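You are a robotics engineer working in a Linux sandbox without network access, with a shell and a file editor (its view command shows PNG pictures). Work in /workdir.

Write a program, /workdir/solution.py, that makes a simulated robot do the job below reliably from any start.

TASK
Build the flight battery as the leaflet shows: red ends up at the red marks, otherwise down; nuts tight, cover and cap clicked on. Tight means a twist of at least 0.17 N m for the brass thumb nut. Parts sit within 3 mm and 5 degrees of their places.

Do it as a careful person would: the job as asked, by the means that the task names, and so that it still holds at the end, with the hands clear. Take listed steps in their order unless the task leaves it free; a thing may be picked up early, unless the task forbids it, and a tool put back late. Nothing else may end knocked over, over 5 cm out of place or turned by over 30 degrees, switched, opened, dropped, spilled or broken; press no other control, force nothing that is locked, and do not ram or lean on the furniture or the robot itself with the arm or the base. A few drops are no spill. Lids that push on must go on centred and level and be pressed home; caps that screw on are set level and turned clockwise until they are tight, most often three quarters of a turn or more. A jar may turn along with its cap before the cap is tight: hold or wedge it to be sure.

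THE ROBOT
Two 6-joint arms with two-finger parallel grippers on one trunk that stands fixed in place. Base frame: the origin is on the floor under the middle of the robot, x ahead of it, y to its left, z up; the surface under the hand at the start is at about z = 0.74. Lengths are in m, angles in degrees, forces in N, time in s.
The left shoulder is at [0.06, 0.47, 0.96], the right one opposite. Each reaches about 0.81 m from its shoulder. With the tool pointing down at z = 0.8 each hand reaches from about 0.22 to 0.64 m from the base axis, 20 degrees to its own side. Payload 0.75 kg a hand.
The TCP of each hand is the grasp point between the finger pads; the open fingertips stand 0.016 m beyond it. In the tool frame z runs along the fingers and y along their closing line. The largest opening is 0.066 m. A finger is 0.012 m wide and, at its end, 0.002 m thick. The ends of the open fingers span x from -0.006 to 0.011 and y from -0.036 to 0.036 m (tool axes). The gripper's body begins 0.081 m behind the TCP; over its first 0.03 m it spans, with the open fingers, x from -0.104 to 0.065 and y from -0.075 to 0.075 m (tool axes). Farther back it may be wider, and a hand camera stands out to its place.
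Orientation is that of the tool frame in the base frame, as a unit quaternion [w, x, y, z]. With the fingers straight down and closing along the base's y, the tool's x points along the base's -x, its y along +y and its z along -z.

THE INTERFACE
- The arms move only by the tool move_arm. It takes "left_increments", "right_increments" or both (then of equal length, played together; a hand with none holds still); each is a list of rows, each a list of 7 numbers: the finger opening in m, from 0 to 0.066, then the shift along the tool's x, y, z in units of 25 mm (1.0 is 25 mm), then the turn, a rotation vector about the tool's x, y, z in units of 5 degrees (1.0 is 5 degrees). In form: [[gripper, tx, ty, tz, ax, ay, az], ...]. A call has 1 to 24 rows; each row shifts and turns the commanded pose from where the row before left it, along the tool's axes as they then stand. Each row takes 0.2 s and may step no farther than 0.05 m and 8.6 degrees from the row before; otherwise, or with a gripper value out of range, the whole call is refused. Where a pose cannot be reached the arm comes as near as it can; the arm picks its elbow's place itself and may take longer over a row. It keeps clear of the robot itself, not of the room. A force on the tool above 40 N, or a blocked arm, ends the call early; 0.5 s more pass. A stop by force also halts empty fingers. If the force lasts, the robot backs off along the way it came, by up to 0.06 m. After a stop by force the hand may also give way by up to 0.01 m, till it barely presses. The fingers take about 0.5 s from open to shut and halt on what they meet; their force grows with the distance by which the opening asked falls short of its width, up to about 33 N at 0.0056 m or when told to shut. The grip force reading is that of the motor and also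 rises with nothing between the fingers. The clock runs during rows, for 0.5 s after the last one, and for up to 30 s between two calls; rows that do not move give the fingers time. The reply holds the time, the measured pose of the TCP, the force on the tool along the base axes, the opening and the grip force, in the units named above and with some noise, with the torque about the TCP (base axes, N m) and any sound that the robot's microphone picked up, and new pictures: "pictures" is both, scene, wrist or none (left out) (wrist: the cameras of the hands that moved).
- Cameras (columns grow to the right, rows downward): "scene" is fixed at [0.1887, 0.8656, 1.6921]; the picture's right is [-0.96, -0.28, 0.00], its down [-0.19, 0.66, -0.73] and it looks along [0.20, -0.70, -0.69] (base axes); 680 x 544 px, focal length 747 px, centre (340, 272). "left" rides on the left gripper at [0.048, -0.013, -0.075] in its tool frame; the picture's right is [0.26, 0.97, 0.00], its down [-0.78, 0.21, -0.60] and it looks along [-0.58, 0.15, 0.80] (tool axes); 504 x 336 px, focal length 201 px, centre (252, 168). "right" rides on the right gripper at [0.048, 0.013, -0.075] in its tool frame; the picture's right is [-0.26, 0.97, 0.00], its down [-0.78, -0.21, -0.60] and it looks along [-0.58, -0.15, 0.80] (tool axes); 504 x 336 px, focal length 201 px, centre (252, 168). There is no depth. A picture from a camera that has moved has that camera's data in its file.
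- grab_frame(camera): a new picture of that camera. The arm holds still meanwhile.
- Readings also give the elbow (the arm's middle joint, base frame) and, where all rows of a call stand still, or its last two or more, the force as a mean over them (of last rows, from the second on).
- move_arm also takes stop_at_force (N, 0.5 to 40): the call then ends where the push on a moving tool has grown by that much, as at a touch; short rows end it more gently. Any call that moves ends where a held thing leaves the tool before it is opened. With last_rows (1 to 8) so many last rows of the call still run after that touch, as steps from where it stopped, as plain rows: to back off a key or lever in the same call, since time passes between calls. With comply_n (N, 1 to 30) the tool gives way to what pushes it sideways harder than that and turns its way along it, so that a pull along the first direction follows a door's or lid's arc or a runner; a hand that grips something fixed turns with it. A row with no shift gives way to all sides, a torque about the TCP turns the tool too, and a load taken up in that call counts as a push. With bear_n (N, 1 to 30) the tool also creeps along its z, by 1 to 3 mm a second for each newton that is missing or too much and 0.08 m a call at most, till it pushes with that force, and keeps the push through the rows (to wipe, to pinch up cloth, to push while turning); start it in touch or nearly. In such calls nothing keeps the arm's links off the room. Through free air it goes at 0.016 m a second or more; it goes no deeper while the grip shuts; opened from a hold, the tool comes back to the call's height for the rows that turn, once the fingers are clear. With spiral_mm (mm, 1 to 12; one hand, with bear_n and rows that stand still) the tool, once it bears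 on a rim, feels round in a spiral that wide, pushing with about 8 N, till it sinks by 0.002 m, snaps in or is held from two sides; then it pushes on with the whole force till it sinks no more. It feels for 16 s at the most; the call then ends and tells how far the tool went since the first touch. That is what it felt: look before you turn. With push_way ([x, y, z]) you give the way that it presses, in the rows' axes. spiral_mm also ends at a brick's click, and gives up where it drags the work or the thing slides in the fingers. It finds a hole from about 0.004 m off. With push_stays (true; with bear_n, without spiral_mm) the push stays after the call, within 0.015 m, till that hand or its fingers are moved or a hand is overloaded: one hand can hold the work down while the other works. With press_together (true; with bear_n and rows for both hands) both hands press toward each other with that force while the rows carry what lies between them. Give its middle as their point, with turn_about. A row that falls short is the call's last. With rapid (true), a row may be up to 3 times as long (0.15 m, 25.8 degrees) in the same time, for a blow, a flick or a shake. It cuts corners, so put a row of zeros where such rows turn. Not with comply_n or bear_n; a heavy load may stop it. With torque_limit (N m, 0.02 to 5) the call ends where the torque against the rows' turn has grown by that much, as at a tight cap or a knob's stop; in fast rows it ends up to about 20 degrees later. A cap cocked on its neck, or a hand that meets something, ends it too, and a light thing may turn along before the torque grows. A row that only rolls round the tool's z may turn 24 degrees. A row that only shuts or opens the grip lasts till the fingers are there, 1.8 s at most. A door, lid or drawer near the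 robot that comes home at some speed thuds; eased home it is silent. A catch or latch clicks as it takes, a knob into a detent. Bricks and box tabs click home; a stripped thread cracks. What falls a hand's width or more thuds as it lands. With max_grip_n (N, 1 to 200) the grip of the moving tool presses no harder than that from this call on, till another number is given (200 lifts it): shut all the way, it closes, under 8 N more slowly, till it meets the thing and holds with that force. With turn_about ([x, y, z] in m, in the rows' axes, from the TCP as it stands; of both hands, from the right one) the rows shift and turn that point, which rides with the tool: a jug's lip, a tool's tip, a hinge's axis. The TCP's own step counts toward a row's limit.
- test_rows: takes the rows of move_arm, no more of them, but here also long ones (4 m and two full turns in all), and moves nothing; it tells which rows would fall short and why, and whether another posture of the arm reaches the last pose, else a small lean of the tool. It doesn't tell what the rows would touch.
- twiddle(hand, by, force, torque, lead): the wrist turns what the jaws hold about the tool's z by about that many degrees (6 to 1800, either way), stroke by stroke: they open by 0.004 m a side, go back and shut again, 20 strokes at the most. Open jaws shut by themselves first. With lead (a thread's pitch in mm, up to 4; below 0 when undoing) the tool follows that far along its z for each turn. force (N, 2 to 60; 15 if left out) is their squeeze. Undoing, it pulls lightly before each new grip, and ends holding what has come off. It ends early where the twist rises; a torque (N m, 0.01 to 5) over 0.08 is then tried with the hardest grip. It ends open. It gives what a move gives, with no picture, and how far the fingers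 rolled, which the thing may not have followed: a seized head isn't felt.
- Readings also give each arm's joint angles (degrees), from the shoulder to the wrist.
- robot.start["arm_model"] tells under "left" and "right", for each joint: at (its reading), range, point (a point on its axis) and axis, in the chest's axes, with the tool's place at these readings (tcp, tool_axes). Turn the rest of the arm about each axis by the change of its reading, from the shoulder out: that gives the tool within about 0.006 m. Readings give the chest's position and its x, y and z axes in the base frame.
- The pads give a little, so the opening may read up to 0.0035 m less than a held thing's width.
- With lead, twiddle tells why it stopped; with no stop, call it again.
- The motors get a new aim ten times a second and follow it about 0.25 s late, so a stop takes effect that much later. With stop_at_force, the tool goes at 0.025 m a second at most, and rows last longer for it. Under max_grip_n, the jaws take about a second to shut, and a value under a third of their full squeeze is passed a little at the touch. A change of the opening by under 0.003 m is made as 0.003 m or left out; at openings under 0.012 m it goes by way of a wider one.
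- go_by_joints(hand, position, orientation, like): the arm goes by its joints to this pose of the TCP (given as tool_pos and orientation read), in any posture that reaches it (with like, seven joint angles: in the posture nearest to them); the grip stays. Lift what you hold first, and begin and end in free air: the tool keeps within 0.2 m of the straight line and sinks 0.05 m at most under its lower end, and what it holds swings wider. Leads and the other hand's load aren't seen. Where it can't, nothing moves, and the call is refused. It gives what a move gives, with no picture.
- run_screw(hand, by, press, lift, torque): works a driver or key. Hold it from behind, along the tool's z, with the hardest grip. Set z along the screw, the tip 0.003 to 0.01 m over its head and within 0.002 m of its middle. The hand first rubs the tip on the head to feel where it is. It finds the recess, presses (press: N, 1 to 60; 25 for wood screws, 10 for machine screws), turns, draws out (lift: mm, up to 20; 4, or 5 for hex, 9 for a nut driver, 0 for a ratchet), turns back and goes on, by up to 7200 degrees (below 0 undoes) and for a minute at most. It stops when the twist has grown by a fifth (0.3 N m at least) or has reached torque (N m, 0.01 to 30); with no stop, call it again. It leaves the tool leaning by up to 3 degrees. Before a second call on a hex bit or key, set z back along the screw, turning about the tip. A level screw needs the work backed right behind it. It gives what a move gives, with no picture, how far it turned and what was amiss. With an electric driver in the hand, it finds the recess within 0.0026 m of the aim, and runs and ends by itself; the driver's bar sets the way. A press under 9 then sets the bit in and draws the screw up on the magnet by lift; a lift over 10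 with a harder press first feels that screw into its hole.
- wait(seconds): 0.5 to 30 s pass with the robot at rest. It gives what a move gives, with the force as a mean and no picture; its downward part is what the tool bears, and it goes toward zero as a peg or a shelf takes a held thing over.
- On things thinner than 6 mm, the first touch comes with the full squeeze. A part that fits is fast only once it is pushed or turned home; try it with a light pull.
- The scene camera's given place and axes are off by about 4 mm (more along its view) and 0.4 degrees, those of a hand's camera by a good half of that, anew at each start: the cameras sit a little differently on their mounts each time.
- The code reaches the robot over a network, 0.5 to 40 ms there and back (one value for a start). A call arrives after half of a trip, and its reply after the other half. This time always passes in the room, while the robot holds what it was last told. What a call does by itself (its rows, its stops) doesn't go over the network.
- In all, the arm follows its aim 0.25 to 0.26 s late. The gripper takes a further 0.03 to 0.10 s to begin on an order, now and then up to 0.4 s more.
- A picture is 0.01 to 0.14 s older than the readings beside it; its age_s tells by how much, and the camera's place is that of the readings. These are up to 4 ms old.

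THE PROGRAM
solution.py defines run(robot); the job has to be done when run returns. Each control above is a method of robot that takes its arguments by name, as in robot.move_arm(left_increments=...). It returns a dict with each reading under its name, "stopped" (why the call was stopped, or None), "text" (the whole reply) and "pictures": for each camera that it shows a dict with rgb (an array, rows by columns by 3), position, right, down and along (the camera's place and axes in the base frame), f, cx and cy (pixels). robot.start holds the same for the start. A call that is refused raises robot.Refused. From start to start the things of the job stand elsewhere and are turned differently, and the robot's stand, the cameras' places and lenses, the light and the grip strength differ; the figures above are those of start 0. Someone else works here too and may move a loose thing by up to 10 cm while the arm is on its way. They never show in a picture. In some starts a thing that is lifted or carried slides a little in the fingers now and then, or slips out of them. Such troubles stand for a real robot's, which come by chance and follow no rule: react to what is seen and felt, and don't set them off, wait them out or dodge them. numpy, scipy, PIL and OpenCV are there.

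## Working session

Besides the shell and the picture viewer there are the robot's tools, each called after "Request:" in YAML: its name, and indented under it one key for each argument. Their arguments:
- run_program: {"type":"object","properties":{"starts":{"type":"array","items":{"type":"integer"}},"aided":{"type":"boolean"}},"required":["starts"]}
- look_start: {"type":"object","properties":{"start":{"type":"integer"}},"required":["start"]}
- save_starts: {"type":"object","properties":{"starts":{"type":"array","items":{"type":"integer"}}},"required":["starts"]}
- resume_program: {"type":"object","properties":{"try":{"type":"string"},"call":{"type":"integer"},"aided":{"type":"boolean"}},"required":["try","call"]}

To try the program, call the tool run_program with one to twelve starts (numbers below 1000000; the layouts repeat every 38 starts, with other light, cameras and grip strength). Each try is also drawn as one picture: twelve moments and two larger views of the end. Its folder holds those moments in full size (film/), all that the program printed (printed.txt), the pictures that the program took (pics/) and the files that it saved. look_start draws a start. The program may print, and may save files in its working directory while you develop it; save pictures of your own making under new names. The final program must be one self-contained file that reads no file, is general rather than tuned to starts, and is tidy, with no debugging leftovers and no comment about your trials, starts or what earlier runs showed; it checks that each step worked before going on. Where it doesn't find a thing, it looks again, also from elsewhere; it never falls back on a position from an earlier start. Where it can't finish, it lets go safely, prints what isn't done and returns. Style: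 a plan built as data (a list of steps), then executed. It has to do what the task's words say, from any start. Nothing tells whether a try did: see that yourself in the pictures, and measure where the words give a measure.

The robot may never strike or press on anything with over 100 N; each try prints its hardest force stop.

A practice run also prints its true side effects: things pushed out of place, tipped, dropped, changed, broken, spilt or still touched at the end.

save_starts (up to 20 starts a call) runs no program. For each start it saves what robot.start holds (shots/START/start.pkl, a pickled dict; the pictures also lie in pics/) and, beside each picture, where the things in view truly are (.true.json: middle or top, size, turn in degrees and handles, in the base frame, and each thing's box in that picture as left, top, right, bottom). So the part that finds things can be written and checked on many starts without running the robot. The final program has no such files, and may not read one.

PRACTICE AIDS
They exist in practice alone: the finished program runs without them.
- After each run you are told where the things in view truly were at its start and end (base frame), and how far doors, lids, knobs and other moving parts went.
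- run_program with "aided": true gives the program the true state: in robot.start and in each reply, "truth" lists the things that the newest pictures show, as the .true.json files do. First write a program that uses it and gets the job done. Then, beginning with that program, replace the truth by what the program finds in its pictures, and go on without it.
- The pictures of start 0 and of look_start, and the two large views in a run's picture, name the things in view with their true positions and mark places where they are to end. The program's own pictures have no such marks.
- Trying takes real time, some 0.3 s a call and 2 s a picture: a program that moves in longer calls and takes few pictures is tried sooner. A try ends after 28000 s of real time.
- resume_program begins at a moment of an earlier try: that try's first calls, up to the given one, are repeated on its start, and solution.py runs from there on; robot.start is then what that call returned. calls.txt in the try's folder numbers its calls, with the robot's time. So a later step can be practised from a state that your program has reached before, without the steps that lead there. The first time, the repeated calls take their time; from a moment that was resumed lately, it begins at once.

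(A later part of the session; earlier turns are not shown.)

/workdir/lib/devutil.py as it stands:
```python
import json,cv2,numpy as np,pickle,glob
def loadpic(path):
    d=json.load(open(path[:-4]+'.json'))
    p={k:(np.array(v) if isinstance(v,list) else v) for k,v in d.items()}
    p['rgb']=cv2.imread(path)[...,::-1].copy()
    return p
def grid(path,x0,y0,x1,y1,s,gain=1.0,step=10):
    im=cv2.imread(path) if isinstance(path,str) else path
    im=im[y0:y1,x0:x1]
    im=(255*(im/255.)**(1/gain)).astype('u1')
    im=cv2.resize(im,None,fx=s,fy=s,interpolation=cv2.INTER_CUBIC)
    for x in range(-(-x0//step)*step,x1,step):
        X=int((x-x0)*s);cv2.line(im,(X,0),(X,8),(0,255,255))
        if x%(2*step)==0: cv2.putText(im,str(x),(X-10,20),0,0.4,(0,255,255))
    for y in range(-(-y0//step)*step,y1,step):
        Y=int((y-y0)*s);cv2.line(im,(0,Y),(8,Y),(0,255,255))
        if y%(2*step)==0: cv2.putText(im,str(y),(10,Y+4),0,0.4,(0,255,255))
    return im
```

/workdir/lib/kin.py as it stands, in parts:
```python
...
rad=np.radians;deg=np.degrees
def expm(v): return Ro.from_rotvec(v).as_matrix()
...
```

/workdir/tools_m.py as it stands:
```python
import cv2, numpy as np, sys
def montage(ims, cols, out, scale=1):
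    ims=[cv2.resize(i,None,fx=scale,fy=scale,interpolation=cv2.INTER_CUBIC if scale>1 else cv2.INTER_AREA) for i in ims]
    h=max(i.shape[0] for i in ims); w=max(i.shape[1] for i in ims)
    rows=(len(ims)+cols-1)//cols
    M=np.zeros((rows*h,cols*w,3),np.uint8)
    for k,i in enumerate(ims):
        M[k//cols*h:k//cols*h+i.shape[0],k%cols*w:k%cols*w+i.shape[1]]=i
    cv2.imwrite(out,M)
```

View /workdir/v/a.png

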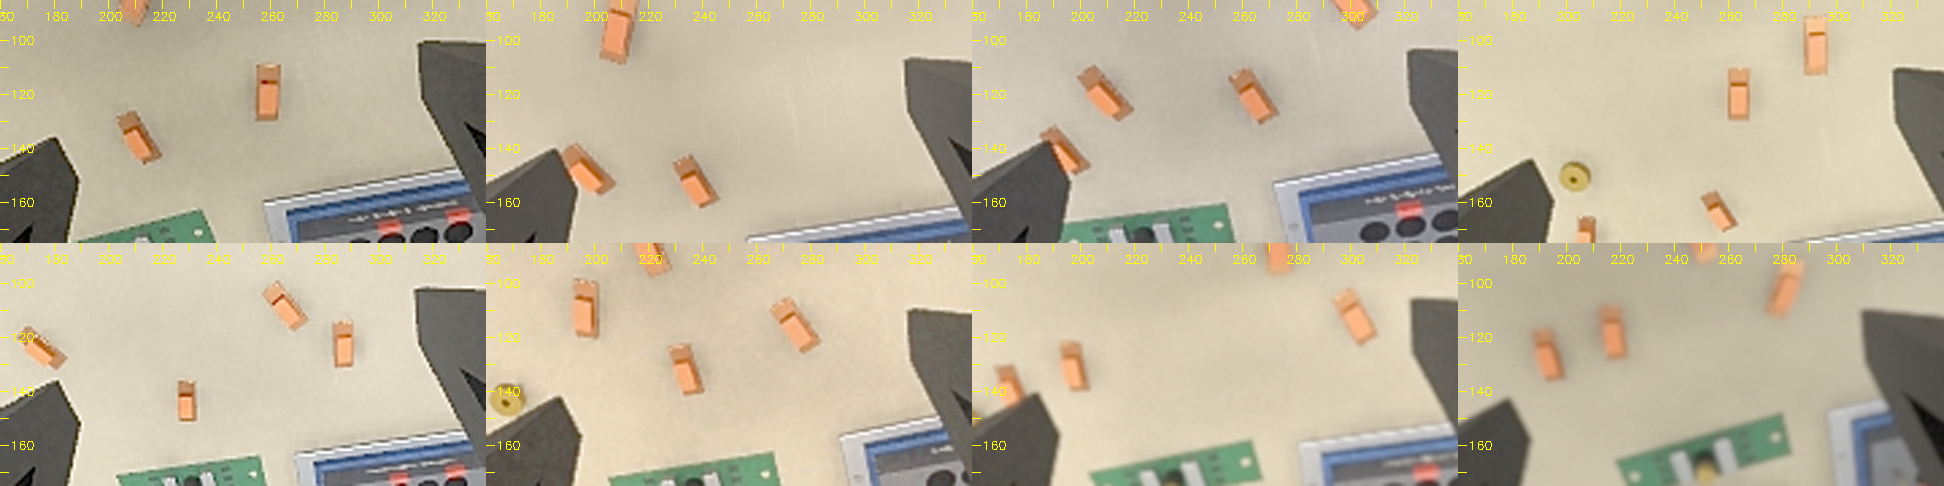

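Request:
resume_program:
  try: "007_start0"
  call: 43
  aided: true

```text
start 0: the program ran to its end; ended at 75 s after 13 calls; force stops 0; side effects: pack base is still touched; picture: runs/008_start0/film.png
truly, at the start (base frame, m): round cell middle [0.47, 0.285, 0.781], turned 112.0 degrees; round cell middle [0.517, 0.304, 0.781], turned 112.0 degrees; round cell middle [0.489, 0.239, 0.781], turned 112.0 degrees; round cell middle [0.536, 0.257, 0.781], turned 112.0 degrees; round cell middle [0.508, 0.192, 0.781], turned 112.0 degrees; round cell middle [0.554, 0.211, 0.781], turned 112.0 degrees; round cell middle [0.527, 0.146, 0.781], turned 112.0 degrees; round cell middle [0.573, 0.165, 0.781], turned 112.0 degrees; link frame middle [0.654, 0.259, 0.748], turned -97.0 degrees; copper link middle [0.441, -0.114, 0.746], turned -103.0 degrees; copper link middle [0.456, -0.213, 0.746], turned -78.0 degrees; copper link middle [0.357, -0.18, 0.746], turned -128.0 degrees; copper link middle [0.404, -0.354, 0.746], turned -99.0 degrees; balance board middle [0.557, -0.256, 0.756], turned -85.0 degrees; brass thumb nut middle [0.487, -0.383, 0.747], turned -71.0 degrees; brass thumb nut middle [0.612, -0.416, 0.747], turned -109.0 degrees
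truly, at the end (base frame, m): round cell middle [0.47, 0.285, 0.781], turned 112.0 degrees; round cell middle [0.517, 0.304, 0.781], turned 112.0 degrees; round cell middle [0.489, 0.239, 0.781], turned 112.0 degrees; round cell middle [0.536, 0.257, 0.781], turned 112.0 degrees; round cell middle [0.508, 0.192, 0.781], turned 112.0 degrees; round cell middle [0.554, 0.211, 0.781], turned 112.0 degrees; round cell middle [0.527, 0.146, 0.781], turned 112.0 degrees; round cell middle [0.573, 0.165, 0.781], turned 112.0 degrees; link frame middle [0.654, 0.259, 0.748], turned -97.0 degrees; copper link middle [0.441, -0.114, 0.746], turned -103.0 degrees; copper link middle [0.404, -0.354, 0.746], turned -99.0 degrees; balance board middle [0.557, -0.256, 0.756], turned -85.0 degrees; brass thumb nut middle [0.487, -0.383, 0.747], turned -71.0 degrees; battery cover middle [0.659, -0.237, 0.78], turned -89.0 degrees; battery base middle [0.582, -0.038, 0.809], turned -88.0 degrees; cell holder middle [0.522, 0.225, 0.751], turned -68.0 degrees
808], 'size': [0.162, 0.058, 0.105], 'yaw': -90.0, 'tilt': 4, 'foot_top_z': [0.751, 0.865]}]
right cmd [ 0.59 -0.1   0.86] err [ -6.8  -1.4 -24. ] [-1.21  2.51  0.34] None t 68.1 real 1.14 [1.1, 0.6, -6.7] [34.5 46.2 66.4  4.4 35.3 -6.6] [ 0.07  1.95  0.23  0.8   0.62 -0.72]
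    0.0025 32.8 [{'name': 'battery base', 'centre': [0.574, -0.041, 0.812], 'size': [0.162, 0.058, 0.105], 'yaw': -89.0, 'tilt': 3, 'foot_top_z': [0.756, 0.869]}]
right cmd [ 0.59 -0.1   0.88] err [ -6.3  -1.  -25.9] [-1.37  2.42  0.55] None t 69.2 real 1.3 [0.9, 0.5, -8.1] [34.5 45.7 65.7  4.2 36.6 -6.5] [ 0.07  2.22  0.09  0.72  0.58 -0.76]
    0.0025 32.9 [{'name': 'battery base', 'centre': [0.573, -0.043, 0.817], 'size': [0.162, 0.058, 0.105], 'yaw': -87.0, 'tilt': 6, 'foot_top_z': [0.756, 0.878]}]
right cmd [ 0.59 -0.1   0.82] err [ 1.   2.2 10.3] [ 0.78 -0.18 -0.21] None t 70.6 real 1.2 [0.5, 1.0, 4.9] [34.4 47.  67.2  4.8 30.4 -6.7] [-0.03 -0.79 -0.44  0.67  0.72 -0.19]
    0.0022 33.3 [{'name': 'battery base', 'centre': [0.581, -0.037, 0.809], 'size': [0.162, 0.058, 0.105], 'yaw': -88.0, 'tilt': 1, 'foot_top_z': [0.755, 0.862]}]
right cmd [ 0.59 -0.1   0.82] err [-1.   5.4 10.2] [ 0.93 -0.17  0.1 ] None t 71.7 real 1.15 [-6.9, -2.8, 5.7] [34.3 47.1 67.2  5.4 30.3 -7.4] [ 0.3  -0.72 -0.37  0.78  0.55 -0.11]
    0.0022 33.2 [{'name': 'battery base', 'centre': [0.581, -0.037, 0.809], 'size': [0.162, 0.058, 0.105], 'yaw': -88.0, 'tilt': 1, 'foot_top_z': [0.755, 0.862]}]
right cmd [ 0.59 -0.1   0.82] err [-3.1  8.5 10.1] [ 1.   -0.14  0.23] None t 72.8 real 1.54 [-2.1, 0.5, 5.7] [34.2 47.1 67.2  5.9 30.2 -8. ] [ 0.62 -0.77 -0.28  0.8   0.37  0.06]
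    0.0022 33.3 [{'name': 'battery base', 'centre': [0.582, -0.037, 0.809], 'size': [0.162, 0.058, 0.105], 'yaw': -88.0, 'tilt': 1, 'foot_top_z': [0.755, 0.862]}]
right cmd [ 0.6  -0.11  0.82] err [-4.8 10.6  9.9] [ 1.12 -0.02  0.55] None t 73.9 real 1.01 [-10.5, -2.4, 4.8] [34.  47.1 67.2  6.5 30.3 -8.8] [ 0.85 -0.82 -0.19  0.92  0.39  0.02]
    0.0022 33.5 [{'name': 'battery base', 'centre': [0.582, -0.038, 0.809], 'size': [0.162, 0.058, 0.105], 'yaw': -88.0, 'tilt': 0, 'foot_top_z': [0.756, 0.861]}]
right cmd [ 0.6  -0.11  0.82] err [-6.7 13.4  9.9] [ 1.17 -0.16  0.92] None t 75.0 real 1.0 [-9.4, -2.7, 6.6] [33.9 47.2 67.1  7.  30.3 -9.7] [ 1.18 -0.77 -0.18  0.94  0.3  -0.12]
    0.0022 33.3 [{'name': 'battery base', 'centre': [0.582, -0.038, 0.809], 'size': [0.162, 0.058, 0.105], 'yaw': -88.0, 'tilt': 0, 'foot_top_z': [0.756, 0.861]}]
```

```bash
cd /workdir; python3 -c "
import sys;sys.path.insert(0,'lib')
from devutil import *
from tools_m import *
b='runs/007_start0/pics/'
montage([grid(b+n+'_right.png',0,90,504,336,2,2.6) for n in ('005','007','009','025')]+[grid(b+n+'_left.png',120,70,320,280,4.4,2.4) for n in ('004','011')],2,'v/a.png')
im=cv2.imread('v/a.png');im=np.vstack([im[:492],im[924:924+492],im[1848:]]);cv2.imwrite('v/a.png',im)
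"; head -9 runs/007_start0/printed.txt | cut -c1-100
```

```text
right cmd [ 0.4  -0.05  0.92] err [-0.1 -0.7  2.9] [ 0.11  0.   -0.11] None t 1.9 real 1.08 [-9.0, -
left cmd [0.33 0.25 0.97] err [ 1.5  2.3 -5. ] [1.51 0.3  0.11] None t 6.1 real 1.42 [6.9, -3.4, -0.
left cmd [0.36 0.1  0.99] err [ -0.2   5.8 -11.6] [1.85 0.13 0.09] None t 8.2 real 1.71 [-5.2, 4.6, 
right cmd [ 0.4  -0.05  0.92] err [ 0.2 -0.1  2.9] [ 0.23  0.11 -0.23] None t 9.9 real 0.87 [-7.2, -
right cmd [ 0.4  -0.05  0.92] err [ 0.3 -0.4  2.8] [ 0.    0.23 -0.11] None t 11.6 real 0.83 [-9.1, 
right cmd [ 0.4  -0.05  0.92] err [1.5 1.  2.2] [ 0.34 -0.11 -0.23] None t 13.4 real 0.81 [3.5, 3.8,
left cmd [0.33 0.2  0.99] err [-0.1  0.8 -9.3] [ 1.68  0.32 -0.21] None t 15.1 real 0.95 [6.1, -4.5,
right cmd [ 0.4  -0.05  0.92] err [1.2 0.1 0.4] [ 0.07  0.09 -0.67] None t 20.2 real 2.28 [-2.3, -4.
right cmd [ 0.4  -0.05  0.92] err [ 0.2  0.4 -0.3] [0.19 0.31 0.18] None t 29.9 real 3.78 [-1.5, -1.
```

View /workdir/v/a.png

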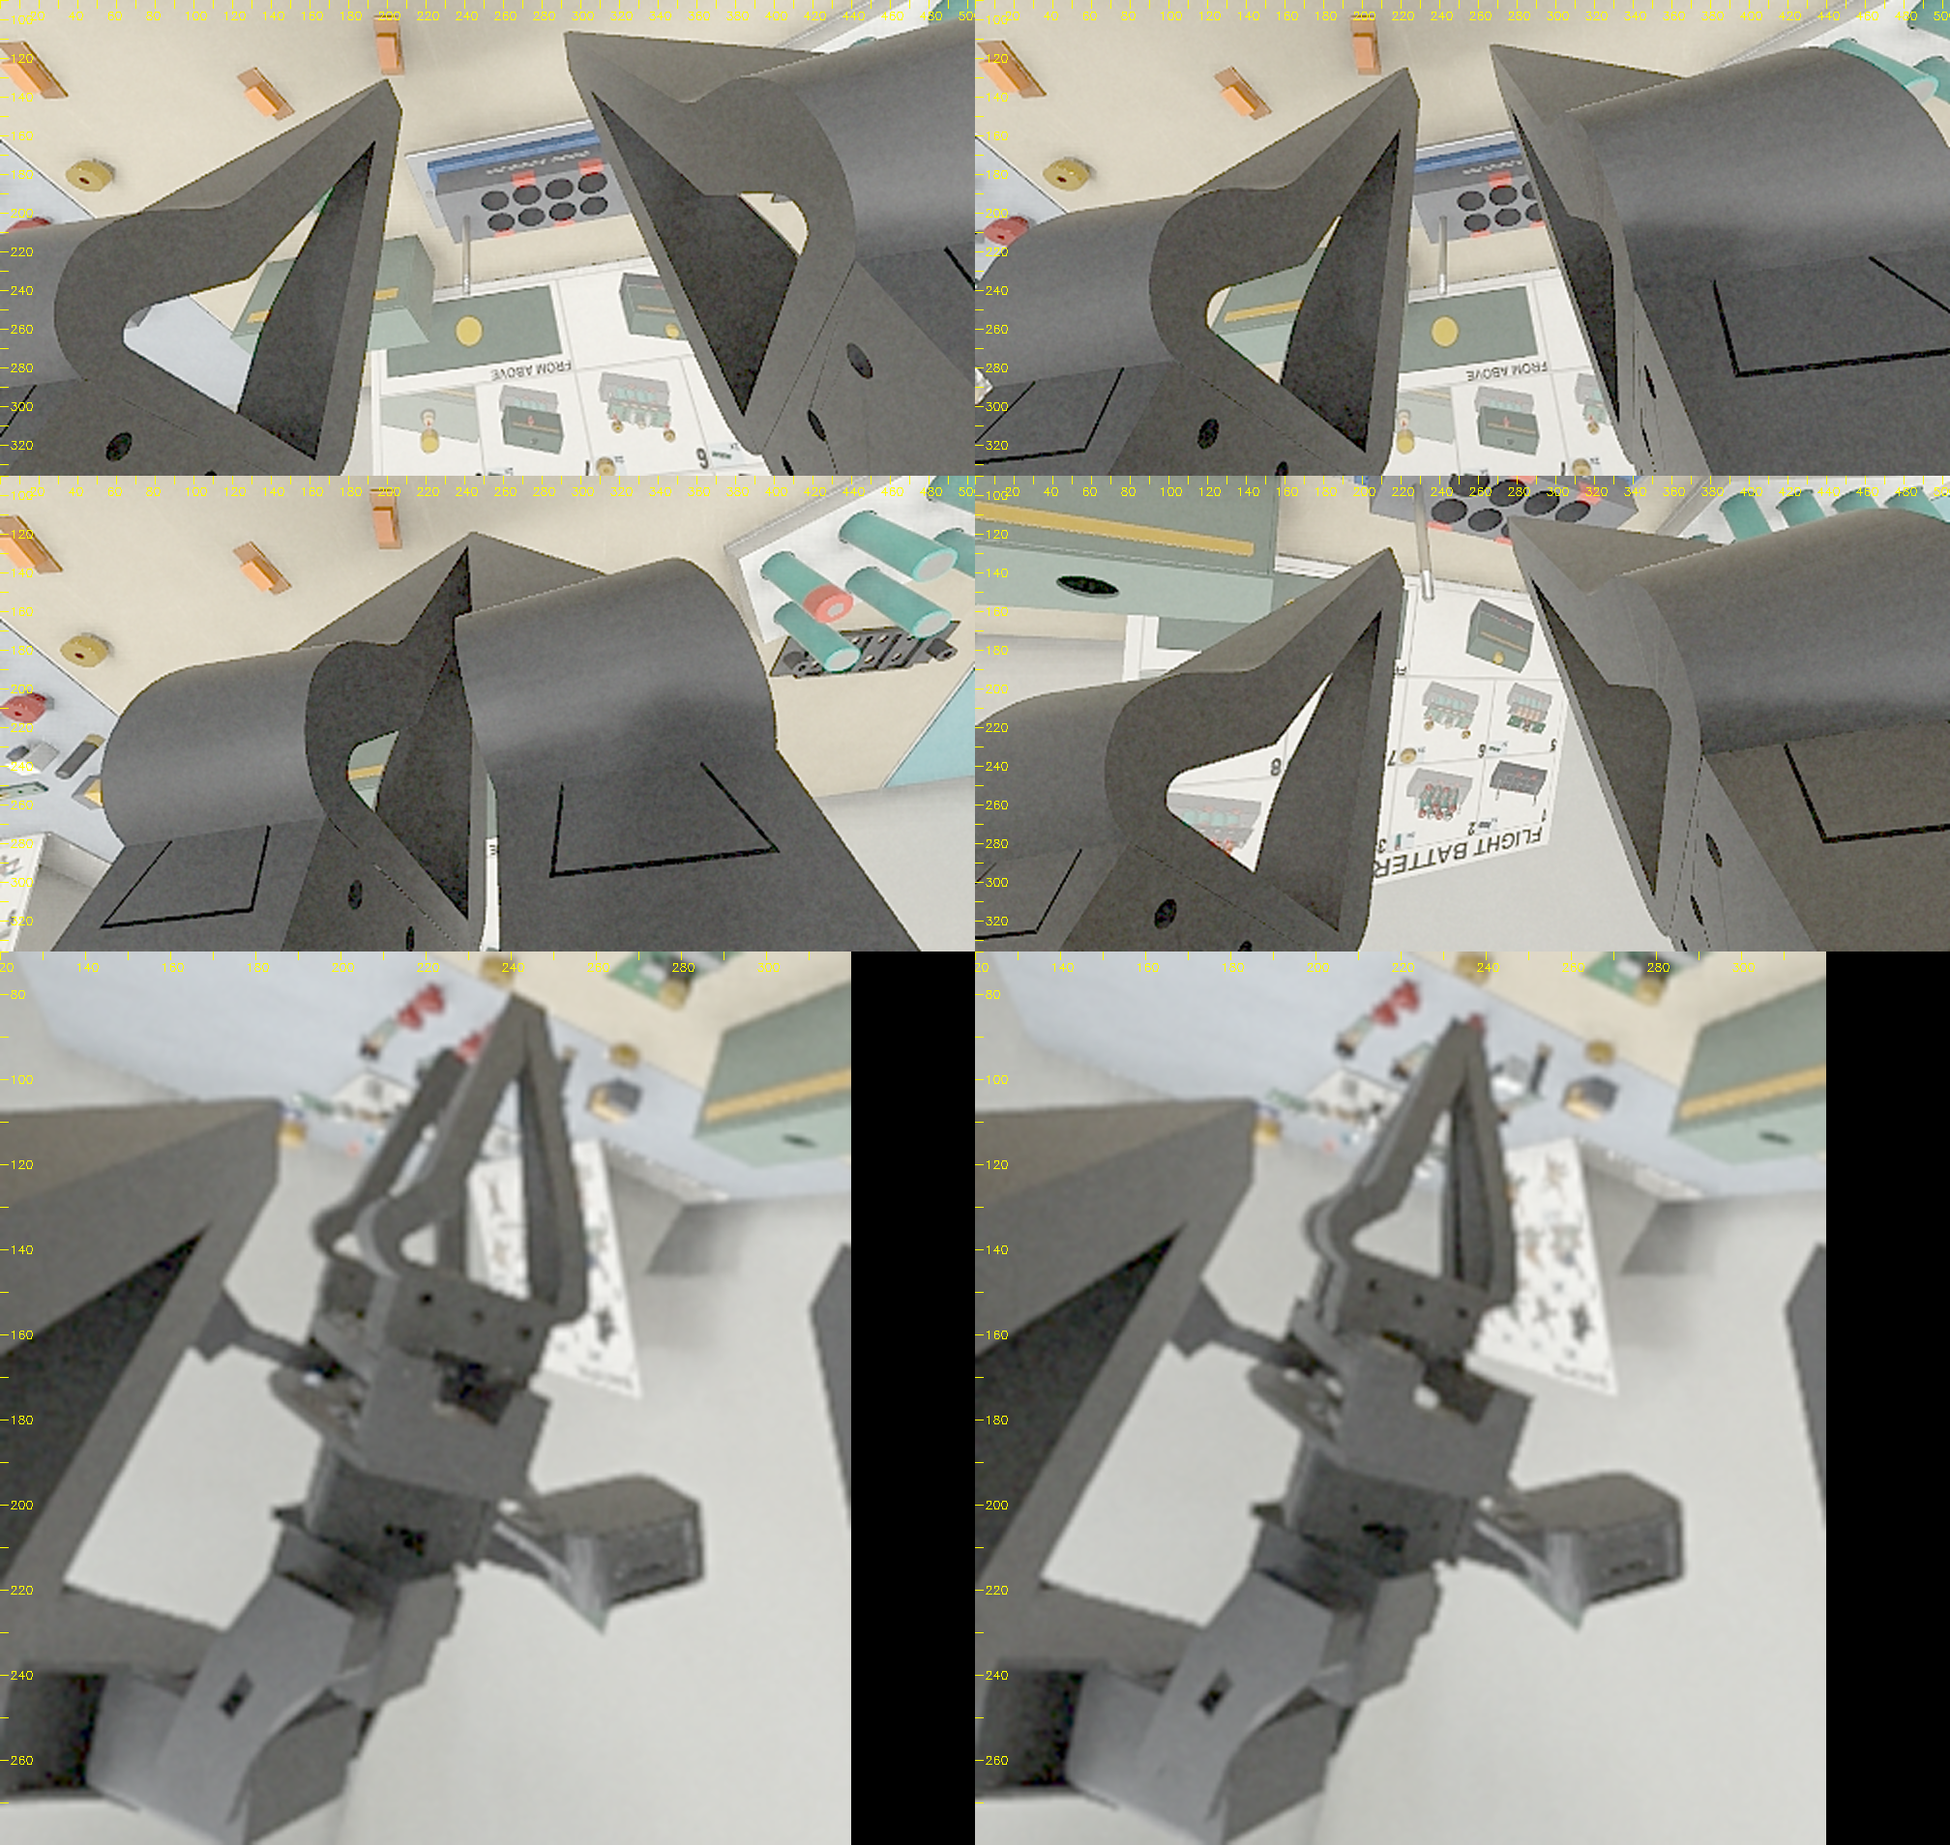

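```bash
cd /workdir; cat > t2.py <<'E'
import sys;sys.path.insert(0,'lib')
from devutil import *
from kin import *
from scipy.optimize import least_squares
np.set_printoptions(precision=2,suppress=True,linewidth=200)
O=[]
def add(g,sg,conv,**P):
    for k,uv in P.items(): O.append((g,sg,k,np.array(conv(*uv))))
c0=lambda u,v:(u/3.5,v/3.5+80)
add(66,-1,c0,A=(632,197),B=(660,243),D=(603,308),E=(460,878),F=(328,560),G=(285,432),H=(52,862))
add(66,1,c0,A=(1104,72),B=(1108,147),D=(1163,175),E=(1515,770),F=(1465,352),G=(1440,178),H=(1732,780))
t=lambda ox,oy:(lambda u,v:((u-ox)/1.966,90+(v-oy)/1.966))
add(45,-1,t(0,0),A=(393,80),B=(409,111),D=(381,143),E=(322,468),F=(252,283),G=(232,208),H=(121,454),J=(90,388))
add(45,1,t(0,0),A=(575,32),B=(579,71),D=(601,92),E=(756,424),F=(715,197),G=(697,105),H=(874,367),J=(870,262))
add(21,-1,t(991,0),A=(1429,69),B=(1443,103),D=(1422,130),E=(1388,460),F=(1327,266),G=(1308,191),H=(1227,440),J=(1198,370))
add(21,1,t(991,0),A=(1515,45),H=(1676,388),D=(1538,113),E=(1645,432))
add(0,-1,t(0,484),A=(479,541),H=(361,909),G=(408,654),K=(127,860),J=(327,830))
add(0,1,t(0,484),K=(790,762))
add(30,-1,t(991,484),A=(1412,557),B=(1427,592),D=(1404,620),E=(1361,946),F=(1296,756),H=(1184,928))
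add(30,1,t(991,484),A=(1534,525),D=(1556,586),E=(1681,911),F=(1633,696),H=(1743,864))
N='ABDEFGHJK'
R0=Ro.from_matrix(np.array([[-0.2563,0.9666,0],[-0.7759,-0.2057,-0.5964],[-0.5765,-0.153,0.8027]]).T).as_matrix()
x0=np.r_[48,13,-75,0,0,0,10,0,16,1,0,16,2,2,0,-18,8,-55,10,7,-40,20,6,-38,20,0,-65,30,7,-60,30,30,-60,np.zeros(5)]
GS=[66,45,21,0,30]
def res(x):
    C=x[:3];R=expm(rad(x[3:6]))@R0;P=dict(zip(N,x[6:33].reshape(-1,3)));dg=dict(zip(GS,x[33:]))
    r=[(P['A'][0]-10)*3,(P['A'][2]-16)*3,x[4]*10,x[3]*2,x[5]*2,*(x[33:]*3)]
    for g,sg,k,uv in O:
        p=(P[k]+[0,(g+dg[g])/2,0])*[1,sg,1];q=R.T@(p-C);r+=list(q[:2]/q[2]*201.2+[252,168]-uv)
    return np.array(r)
s=least_squares(res,x0,loss='soft_l1');x=s.x
print(x[:6],x[33:],res(x).std());print(dict(zip(N,x[6:33].reshape(-1,3))))
C=x[:3];R=expm(rad(x[3:6]))@R0;P=dict(zip(N,x[6:33].reshape(-1,3)))
n=np.cross(P['E']-P['A'],P['G']-P['A']);print('plane',n/n[1])
def onplane(uv,g,sg):
    d=R@np.r_[(np.array(uv)-[252,168])/201.2,1]*[1,sg,1];o=C*[1,sg,1]-[0,g/2,0]
    return o+d*((P['A']-o)@n/(d@n))
for uv in [(535,860),(555,760),(600,560)]: print('C',onplane(c0(*uv),66,-1))
for uv in [(1450,770),(1300,500),(1530,843)]: print('C',onplane(c0(*uv),66,1))
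for uv in [(140,215),(100,233),(70,265),(55,310),(62,355)]: print('bulge',onplane(t(0,0)(*uv),45,-1))
# ridge line by two planes
def pl(a,b,g,sg):
    d=[R@np.r_[(np.array(uv)-[252,168])/201.2,1]*[1,sg,1] for uv in (a,b)];o=C*[1,sg,1]-[0,g/2,0]
    m=np.cross(*d);m/=np.linalg.norm(m);return m,m@o
Ps=[pl(c0(632,197),c0(140,443),66,-1),pl(c0(1104,72),c0(1700,88),66,1),pl(t(0,484)(484,541),t(0,484)(617,585),0,1),pl(t(0,484)(477,541),t(0,484)(296,660),0,-1),pl(t(991,0)(1517,45),t(991,0)(1717,79),21,1)]
for z in (16,0,-20,-40):
    A=np.array([m[:2] for m,d in Ps]);b=np.array([d-m[2]*z for m,d in Ps]);v=np.linalg.lstsq(A,b,rcond=None);print(z,v[0],A@v[0]-b)
E
python3 t2.py
```

```text
[ 45.7   12.7  -73.56  -0.3   -0.     0.07] [-0.28  0.1   0.49 -0.51  0.13] 5.141303990819591
{'A': array([10. ,  0.1, 16. ]), 'B': array([ 0.7 , -0.47, 14.99]), 'D': array([ 3.66,  1.61, -2.07]), 'E': array([-14.98,   6.49, -54.77]), 'F': array([ 12.16,   5.32, -42.97]), 'G': array([ 20.74,   5.1 , -38.12]), 'H': array([ 13.63,   7.21, -61.19]), 'J': array([ 19.6 ,   7.92, -57.74]), 'K': array([ 20.44,  25.56, -58.23])}
plane [-0.    1.    0.09]
C [-23.7    6.14 -51.29]
C [-20.98   5.48 -43.97]
C [-15.11   3.81 -25.58]
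C [-23.77   6.16 -51.6 ]
C [-17.29   4.29 -30.82]
C [-19.56   6.71 -57.44]
bulge [ 27.5    5.81 -45.63]
bulge [ 28.73   6.13 -48.98]
bulge [ 28.41   6.42 -52.19]
bulge [ 26.59   6.69 -55.2 ]
bulge [ 23.63   6.88 -57.39]
16 [9.63 1.46] [-0.32  0.05 -0.2   0.37  0.09]
0 [12.99  8.01] [-0.23  0.02 -0.18  0.23  0.16]
-20 [17.2  16.19] [-0.12 -0.01 -0.16  0.05  0.24]
-40 [21.4  24.38] [-0.01 -0.04 -0.14 -0.13  0.33]
```

```bash
cd /workdir && ls && ls lib runs shots | head -100 && cat lib/kin.py lib/arm0.py lib/devutil.py tools_m.py
```

```text
ex.py
lib
pics
runs
shots
solution.py
start0
t1.py
t2.py
tools_m.py
v
lib:
arm0.py
devutil.py
kin.py

runs:
002_start1
003_start0
005_start0
006_start0
007_start0
008_start0

shots:
0
1
10
11
12
13
14
15
16
17
18
19
2
3
38
39
4
40
41
42
43
44
45
46
47
48
49
5
50
51
52
53
54
55
56
57
6
7
8
9
import numpy as np, time
from scipy.spatial.transform import Rotation as Ro
def qR(q): return Ro.from_quat([q[1],q[2],q[3],q[0]]).as_matrix()
def Rq(R):
    q=Ro.from_matrix(R).as_quat(); return [float(q[3]),float(q[0]),float(q[1]),float(q[2])]
DOWN=np.diag([-1.,1,-1])
def Rz(a): c,s=np.cos(a),np.sin(a); return np.array([[c,-s,0],[s,c,0],[0,0,1]])
def Ry(a): c,s=np.cos(a),np.sin(a); return np.array([[c,0,s],[0,1,0],[-s,0,c]])
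def Rx(a): c,s=np.cos(a),np.sin(a); return np.array([[1,0,0],[0,c,-s],[0,s,c]])
rad=np.radians;deg=np.degrees
def expm(v): return Ro.from_rotvec(v).as_matrix()
def logm(R): return Ro.from_matrix(R).as_rotvec()
def ori(az,lean,roll=0): return Rz(rad(az))@Ry(-rad(lean))@DOWN@Rz(rad(roll))
J6=[0,1,3,4,5,6]
UP=np.array([0.0595,0,0.3]);FORE=0.3;HAND=0.1998
class Kin:
    def __init__(s,side):
        s.sg=1 if side=='right' else -1
        s.S=np.array([0.06,-0.47*s.sg,0.96])
    def fk(s,q):
        R0=Rz(s.sg*q[0]);R1=R0@Ry(q[1]);R2=R1@Ry(q[2]);R3=R2@Rz(s.sg*q[3]);R4=R3@Ry(q[4]);R5=R4@Rz(s.sg*q[5])
        E=s.S+R1@UP;W=E+R2[:,2]*FORE;p=W+R5[:,2]*HAND
        A=np.array([s.sg*R0[:,2],R0[:,1],R0[:,1],s.sg*R2[:,2],R3[:,1],s.sg*R4[:,2]])
        P=np.array([s.S,s.S,E,W,W,W])
        return p,R5,np.vstack([np.cross(A,p-P).T,A.T]),P
    def ik(s,p,R):
        w=np.array(p)-R[:,2]*HAND-s.S
        a=np.arctan2(w[1],w[0]);r=np.hypot(w[0],w[1]);d=np.linalg.norm(w)
        u=np.linalg.norm(UP);o=np.arctan2(UP[0],UP[2])
        c=(d*d-u*u-FORE**2)/(2*u*FORE)
        if c>1: return None
        e=np.arccos(c)
        q1=np.arctan2(r,w[2])-np.arctan2(FORE*np.sin(e),u+FORE*np.cos(e))-o;q2=e+o
        M=(Rz(a)@Ry(q1+q2)).T@R
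        q4=np.arccos(np.clip(M[2,2],-1,1));q3=np.arctan2(M[1,2],M[0,2]);q5=np.arctan2(M[2,1],-M[2,0])
        return np.array([s.sg*a,q1,q2,s.sg*q3,q4,s.sg*q5])
class Arm:
    def __init__(s,robot,side):
        s.r=robot;s.side=side;s.k=Kin(side);s.read(robot.start);s.cp=s.p.copy();s.cR=s.R.copy();s.g=0.066
    def read(s,o):
        s.o=o;s.p=np.array(o[s.side+'_tool_pos']);s.R=qR(o[s.side+'_orientation']);s.q=rad(o[s.side+'_joint angles'])[J6]
    def go(s,p,R,pics=None,v=0.035,hold=2,**kw):
        p=np.array(p,float)
        q1=s.k.ik(p,R);q0=s.k.ik(s.cp,s.cR)
        if q1 is None or q1[2]<rad(16) or abs(q1[5])>rad(173) or q1[1]>rad(69): print('UNREACHABLE',p,None if q1 is None else deg(q1));return
        n=int(max(np.linalg.norm(p-s.cp)/v,deg(np.abs(q1-q0)).max()/5,deg(np.linalg.norm(logm(R@s.cR.T)))/5))+1
        rows=[]
        for i in range(1,n+1):
            p1,R1=s.k.fk(q0+(q1-q0)*i/n)[:2]
            rows.append([s.g,*(s.cR.T@(p1-s.cp)/0.025),*(deg(logm(s.cR.T@R1))/5)])
            s.cp,s.cR=p1,R1
        rows+= [[s.g,0,0,0,0,0,0]]*hold
        t=time.time()
        while rows:
            k={'pictures':pics} if pics and len(rows)<=24 else {}
            o=s.r.move_arm(**{s.side+'_increments':[list(map(float,r)) for r in rows[:24]]},**k,**kw);rows=rows[24:]
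        s.read(o)
        print(s.side,'cmd',p,'err',np.round((s.p-p)*1000,1),np.round(deg(logm(s.R@R.T)),2),o['stopped'],'t',o['time_s'],'real',round(time.time()-t,2),o[s.side+'_force'],deg(s.q).round(1),deg(s.q-q1).round(2))
        return o
import json,cv2,numpy as np,pickle,glob
def loadpic(path):
    d=json.load(open(path[:-4]+'.json'))
    p={k:(np.array(v) if isinstance(v,list) else v) for k,v in d.items()}
    p['rgb']=cv2.imread(path)[...,::-1].copy()
    return p
def grid(path,x0,y0,x1,y1,s,gain=1.0,step=10):
    im=cv2.imread(path) if isinstance(path,str) else path
    im=im[y0:y1,x0:x1]
    im=(255*(im/255.)**(1/gain)).astype('u1')
    im=cv2.resize(im,None,fx=s,fy=s,interpolation=cv2.INTER_CUBIC)
    for x in range(-(-x0//step)*step,x1,step):
        X=int((x-x0)*s);cv2.line(im,(X,0),(X,8),(0,255,255))
        if x%(2*step)==0: cv2.putText(im,str(x),(X-10,20),0,0.4,(0,255,255))
    for y in range(-(-y0//step)*step,y1,step):
        Y=int((y-y0)*s);cv2.line(im,(0,Y),(8,Y),(0,255,255))
        if y%(2*step)==0: cv2.putText(im,str(y),(10,Y+4),0,0.4,(0,255,255))
    return im
import cv2, numpy as np, sys
def montage(ims, cols, out, scale=1):
    ims=[cv2.resize(i,None,fx=scale,fy=scale,interpolation=cv2.INTER_CUBIC if scale>1 else cv2.INTER_AREA) for i in ims]
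    h=max(i.shape[0] for i in ims); w=max(i.shape[1] for i in ims)
    rows=(len(ims)+cols-1)//cols
    M=np.zeros((rows*h,cols*w,3),np.uint8)
    for k,i in enumerate(ims):
        M[k//cols*h:k//cols*h+i.shape[0],k%cols*w:k%cols*w+i.shape[1]]=i
    cv2.imwrite(out,M)
```

View /workdir/start0/pics/000_scene.png

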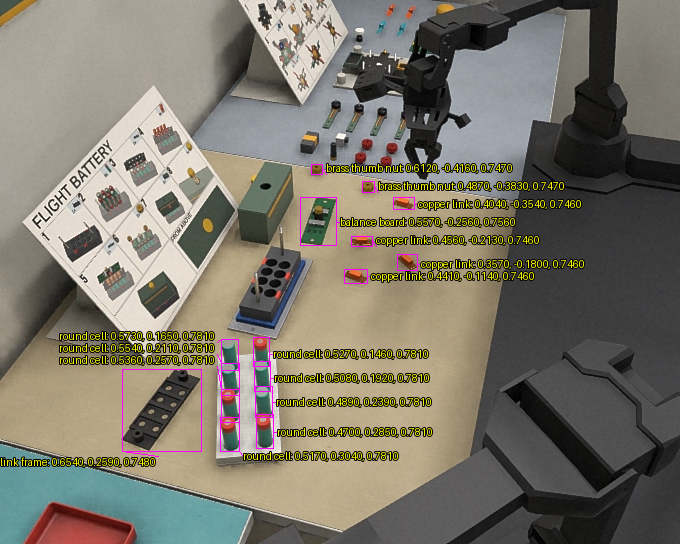

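```bash
cd /workdir && python -c "
import cv2,glob
from tools_m import montage
import os
P='runs/005_start0/pics/'
print(sorted(os.listdir(P))[::2])
ims=[cv2.imread(glob.glob(P+'%03d_*.png'%i)[0]) for i in (8,12,18,43,20,24,27,29,31,33,36,37)]
montage(ims,3,'v/m.png',1.2)
"; cat shots/0/pics/000_scene.true.json | head -c 2500; ls shots/0 shots/0/pics
```

```text
['000_left.json', '000_right.json', '000_scene.json', '001_right.json', '002_right.json', '004_right.json', '005_right.json', '006_right.json', '008_right.json', '011_right.json', '012_right.json', '013_right.json', '015_right.json', '018_right.json', '019_right.json', '020_right.json', '022_right.json', '024_right.json', '025_right.json', '027_right.json', '029_right.json', '031_right.json', '033_left.json', '035_left.json', '036_left.json', '037_left.json', '040_left.json', '041_left.json', '043_left.json', '046_left.json']
{"time_s": 0.0, "things": [{"name": "round cell", "centre": [0.47, 0.285, 0.781], "size": [0.021, 0.021, 0.07], "yaw": 112.0, "tilt": 0, "foot_top_z": [0.746, 0.816], "box": [256, 414, 273, 448]}, {"name": "round cell", "centre": [0.517, 0.304, 0.781], "size": [0.021, 0.021, 0.07], "yaw": 112.0, "tilt": 0, "foot_top_z": [0.746, 0.816], "box": [220, 417, 239, 451]}, {"name": "round cell", "centre": [0.489, 0.239, 0.781], "size": [0.021, 0.021, 0.07], "yaw": 112.0, "tilt": 180, "foot_top_z": [0.746, 0.816], "box": [255, 386, 272, 417]}, {"name": "round cell", "centre": [0.536, 0.257, 0.781], "size": [0.021, 0.021, 0.07], "yaw": 112.0, "tilt": 0, "foot_top_z": [0.746, 0.816], "box": [221, 389, 239, 422]}, {"name": "round cell", "centre": [0.508, 0.192, 0.781], "size": [0.021, 0.021, 0.07], "yaw": 112.0, "tilt": 180, "foot_top_z": [0.746, 0.816], "box": [254, 361, 270, 391]}, {"name": "round cell",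 "centre": [0.554, 0.211, 0.781], "size": [0.021, 0.021, 0.07], "yaw": 112.0, "tilt": 180, "foot_top_z": [0.746, 0.816], "box": [221, 363, 239, 395]}, {"name": "round cell", "centre": [0.527, 0.146, 0.781], "size": [0.021, 0.021, 0.07], "yaw": 112.0, "tilt": 0, "foot_top_z": [0.746, 0.816], "box": [253, 337, 269, 366]}, {"name": "round cell", "centre": [0.573, 0.165, 0.781], "size": [0.021, 0.021, 0.07], "yaw": 112.0, "tilt": 180, "foot_top_z": [0.746, 0.816], "box": [221, 339, 238, 370]}, {"name": "link frame", "centre": [0.654, 0.259, 0.748], "size": [0.148, 0.049, 0.017], "yaw": -97.0, "tilt": 0, "foot_top_z": [0.74, 0.757], "box": [122, 369, 201, 451]}, {"name": "copper link", "centre": [0.441, -0.114, 0.746], "size": [0.016, 0.041, 0.013], "yaw": -103.0, "tilt": 0, "foot_top_z": [0.74, 0.753], "box": [344, 269, 367, 283]}, {"name": "copper link", "centre": [0.456, -0.213, 0.746], "size": [0.016, 0.041, 0.013], "yaw": -78.0, "tilt": 0, "foot_top_z": [0.74, 0.753], "box": [351, 236, 372, 246]}, {"name": "copper link", "centre": [0.357, -0.18, 0.746], "size": [0.016, 0.041, 0.013], "yaw": -128.0, "tilt": 0, "foot_top_z": [0.74, 0.753], "box": [397, 254, 417, 270]}, {"name": "copper link", "centre": [0.404, -0.354, 0.746], "size": [0.016, 0.041, 0.013], "yaw": -99.0, "tilt": 0, "foot_top_z": [0.74, 0.753], "box": [393, 197, 414, 209]}, {"name": "balance board", "centre": [0.557, -0.256, 0.756], "size": [0.148, 0.044, 0.033], "yaw": -85.0, "tilt": 0, "foot_top_z": [0.74, 0.773], "box": [300, 197, 336, 245]}, {"name": "brass thumb nut", "centre": [0.487, -0.383, 0.747shots/0:
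pics
start.pkl

shots/0/pics:
000_left.json
000_left.png
000_left.true.json
000_right.json
000_right.png
000_right.true.json
000_scene.json
000_scene.png
000_scene.true.json
```

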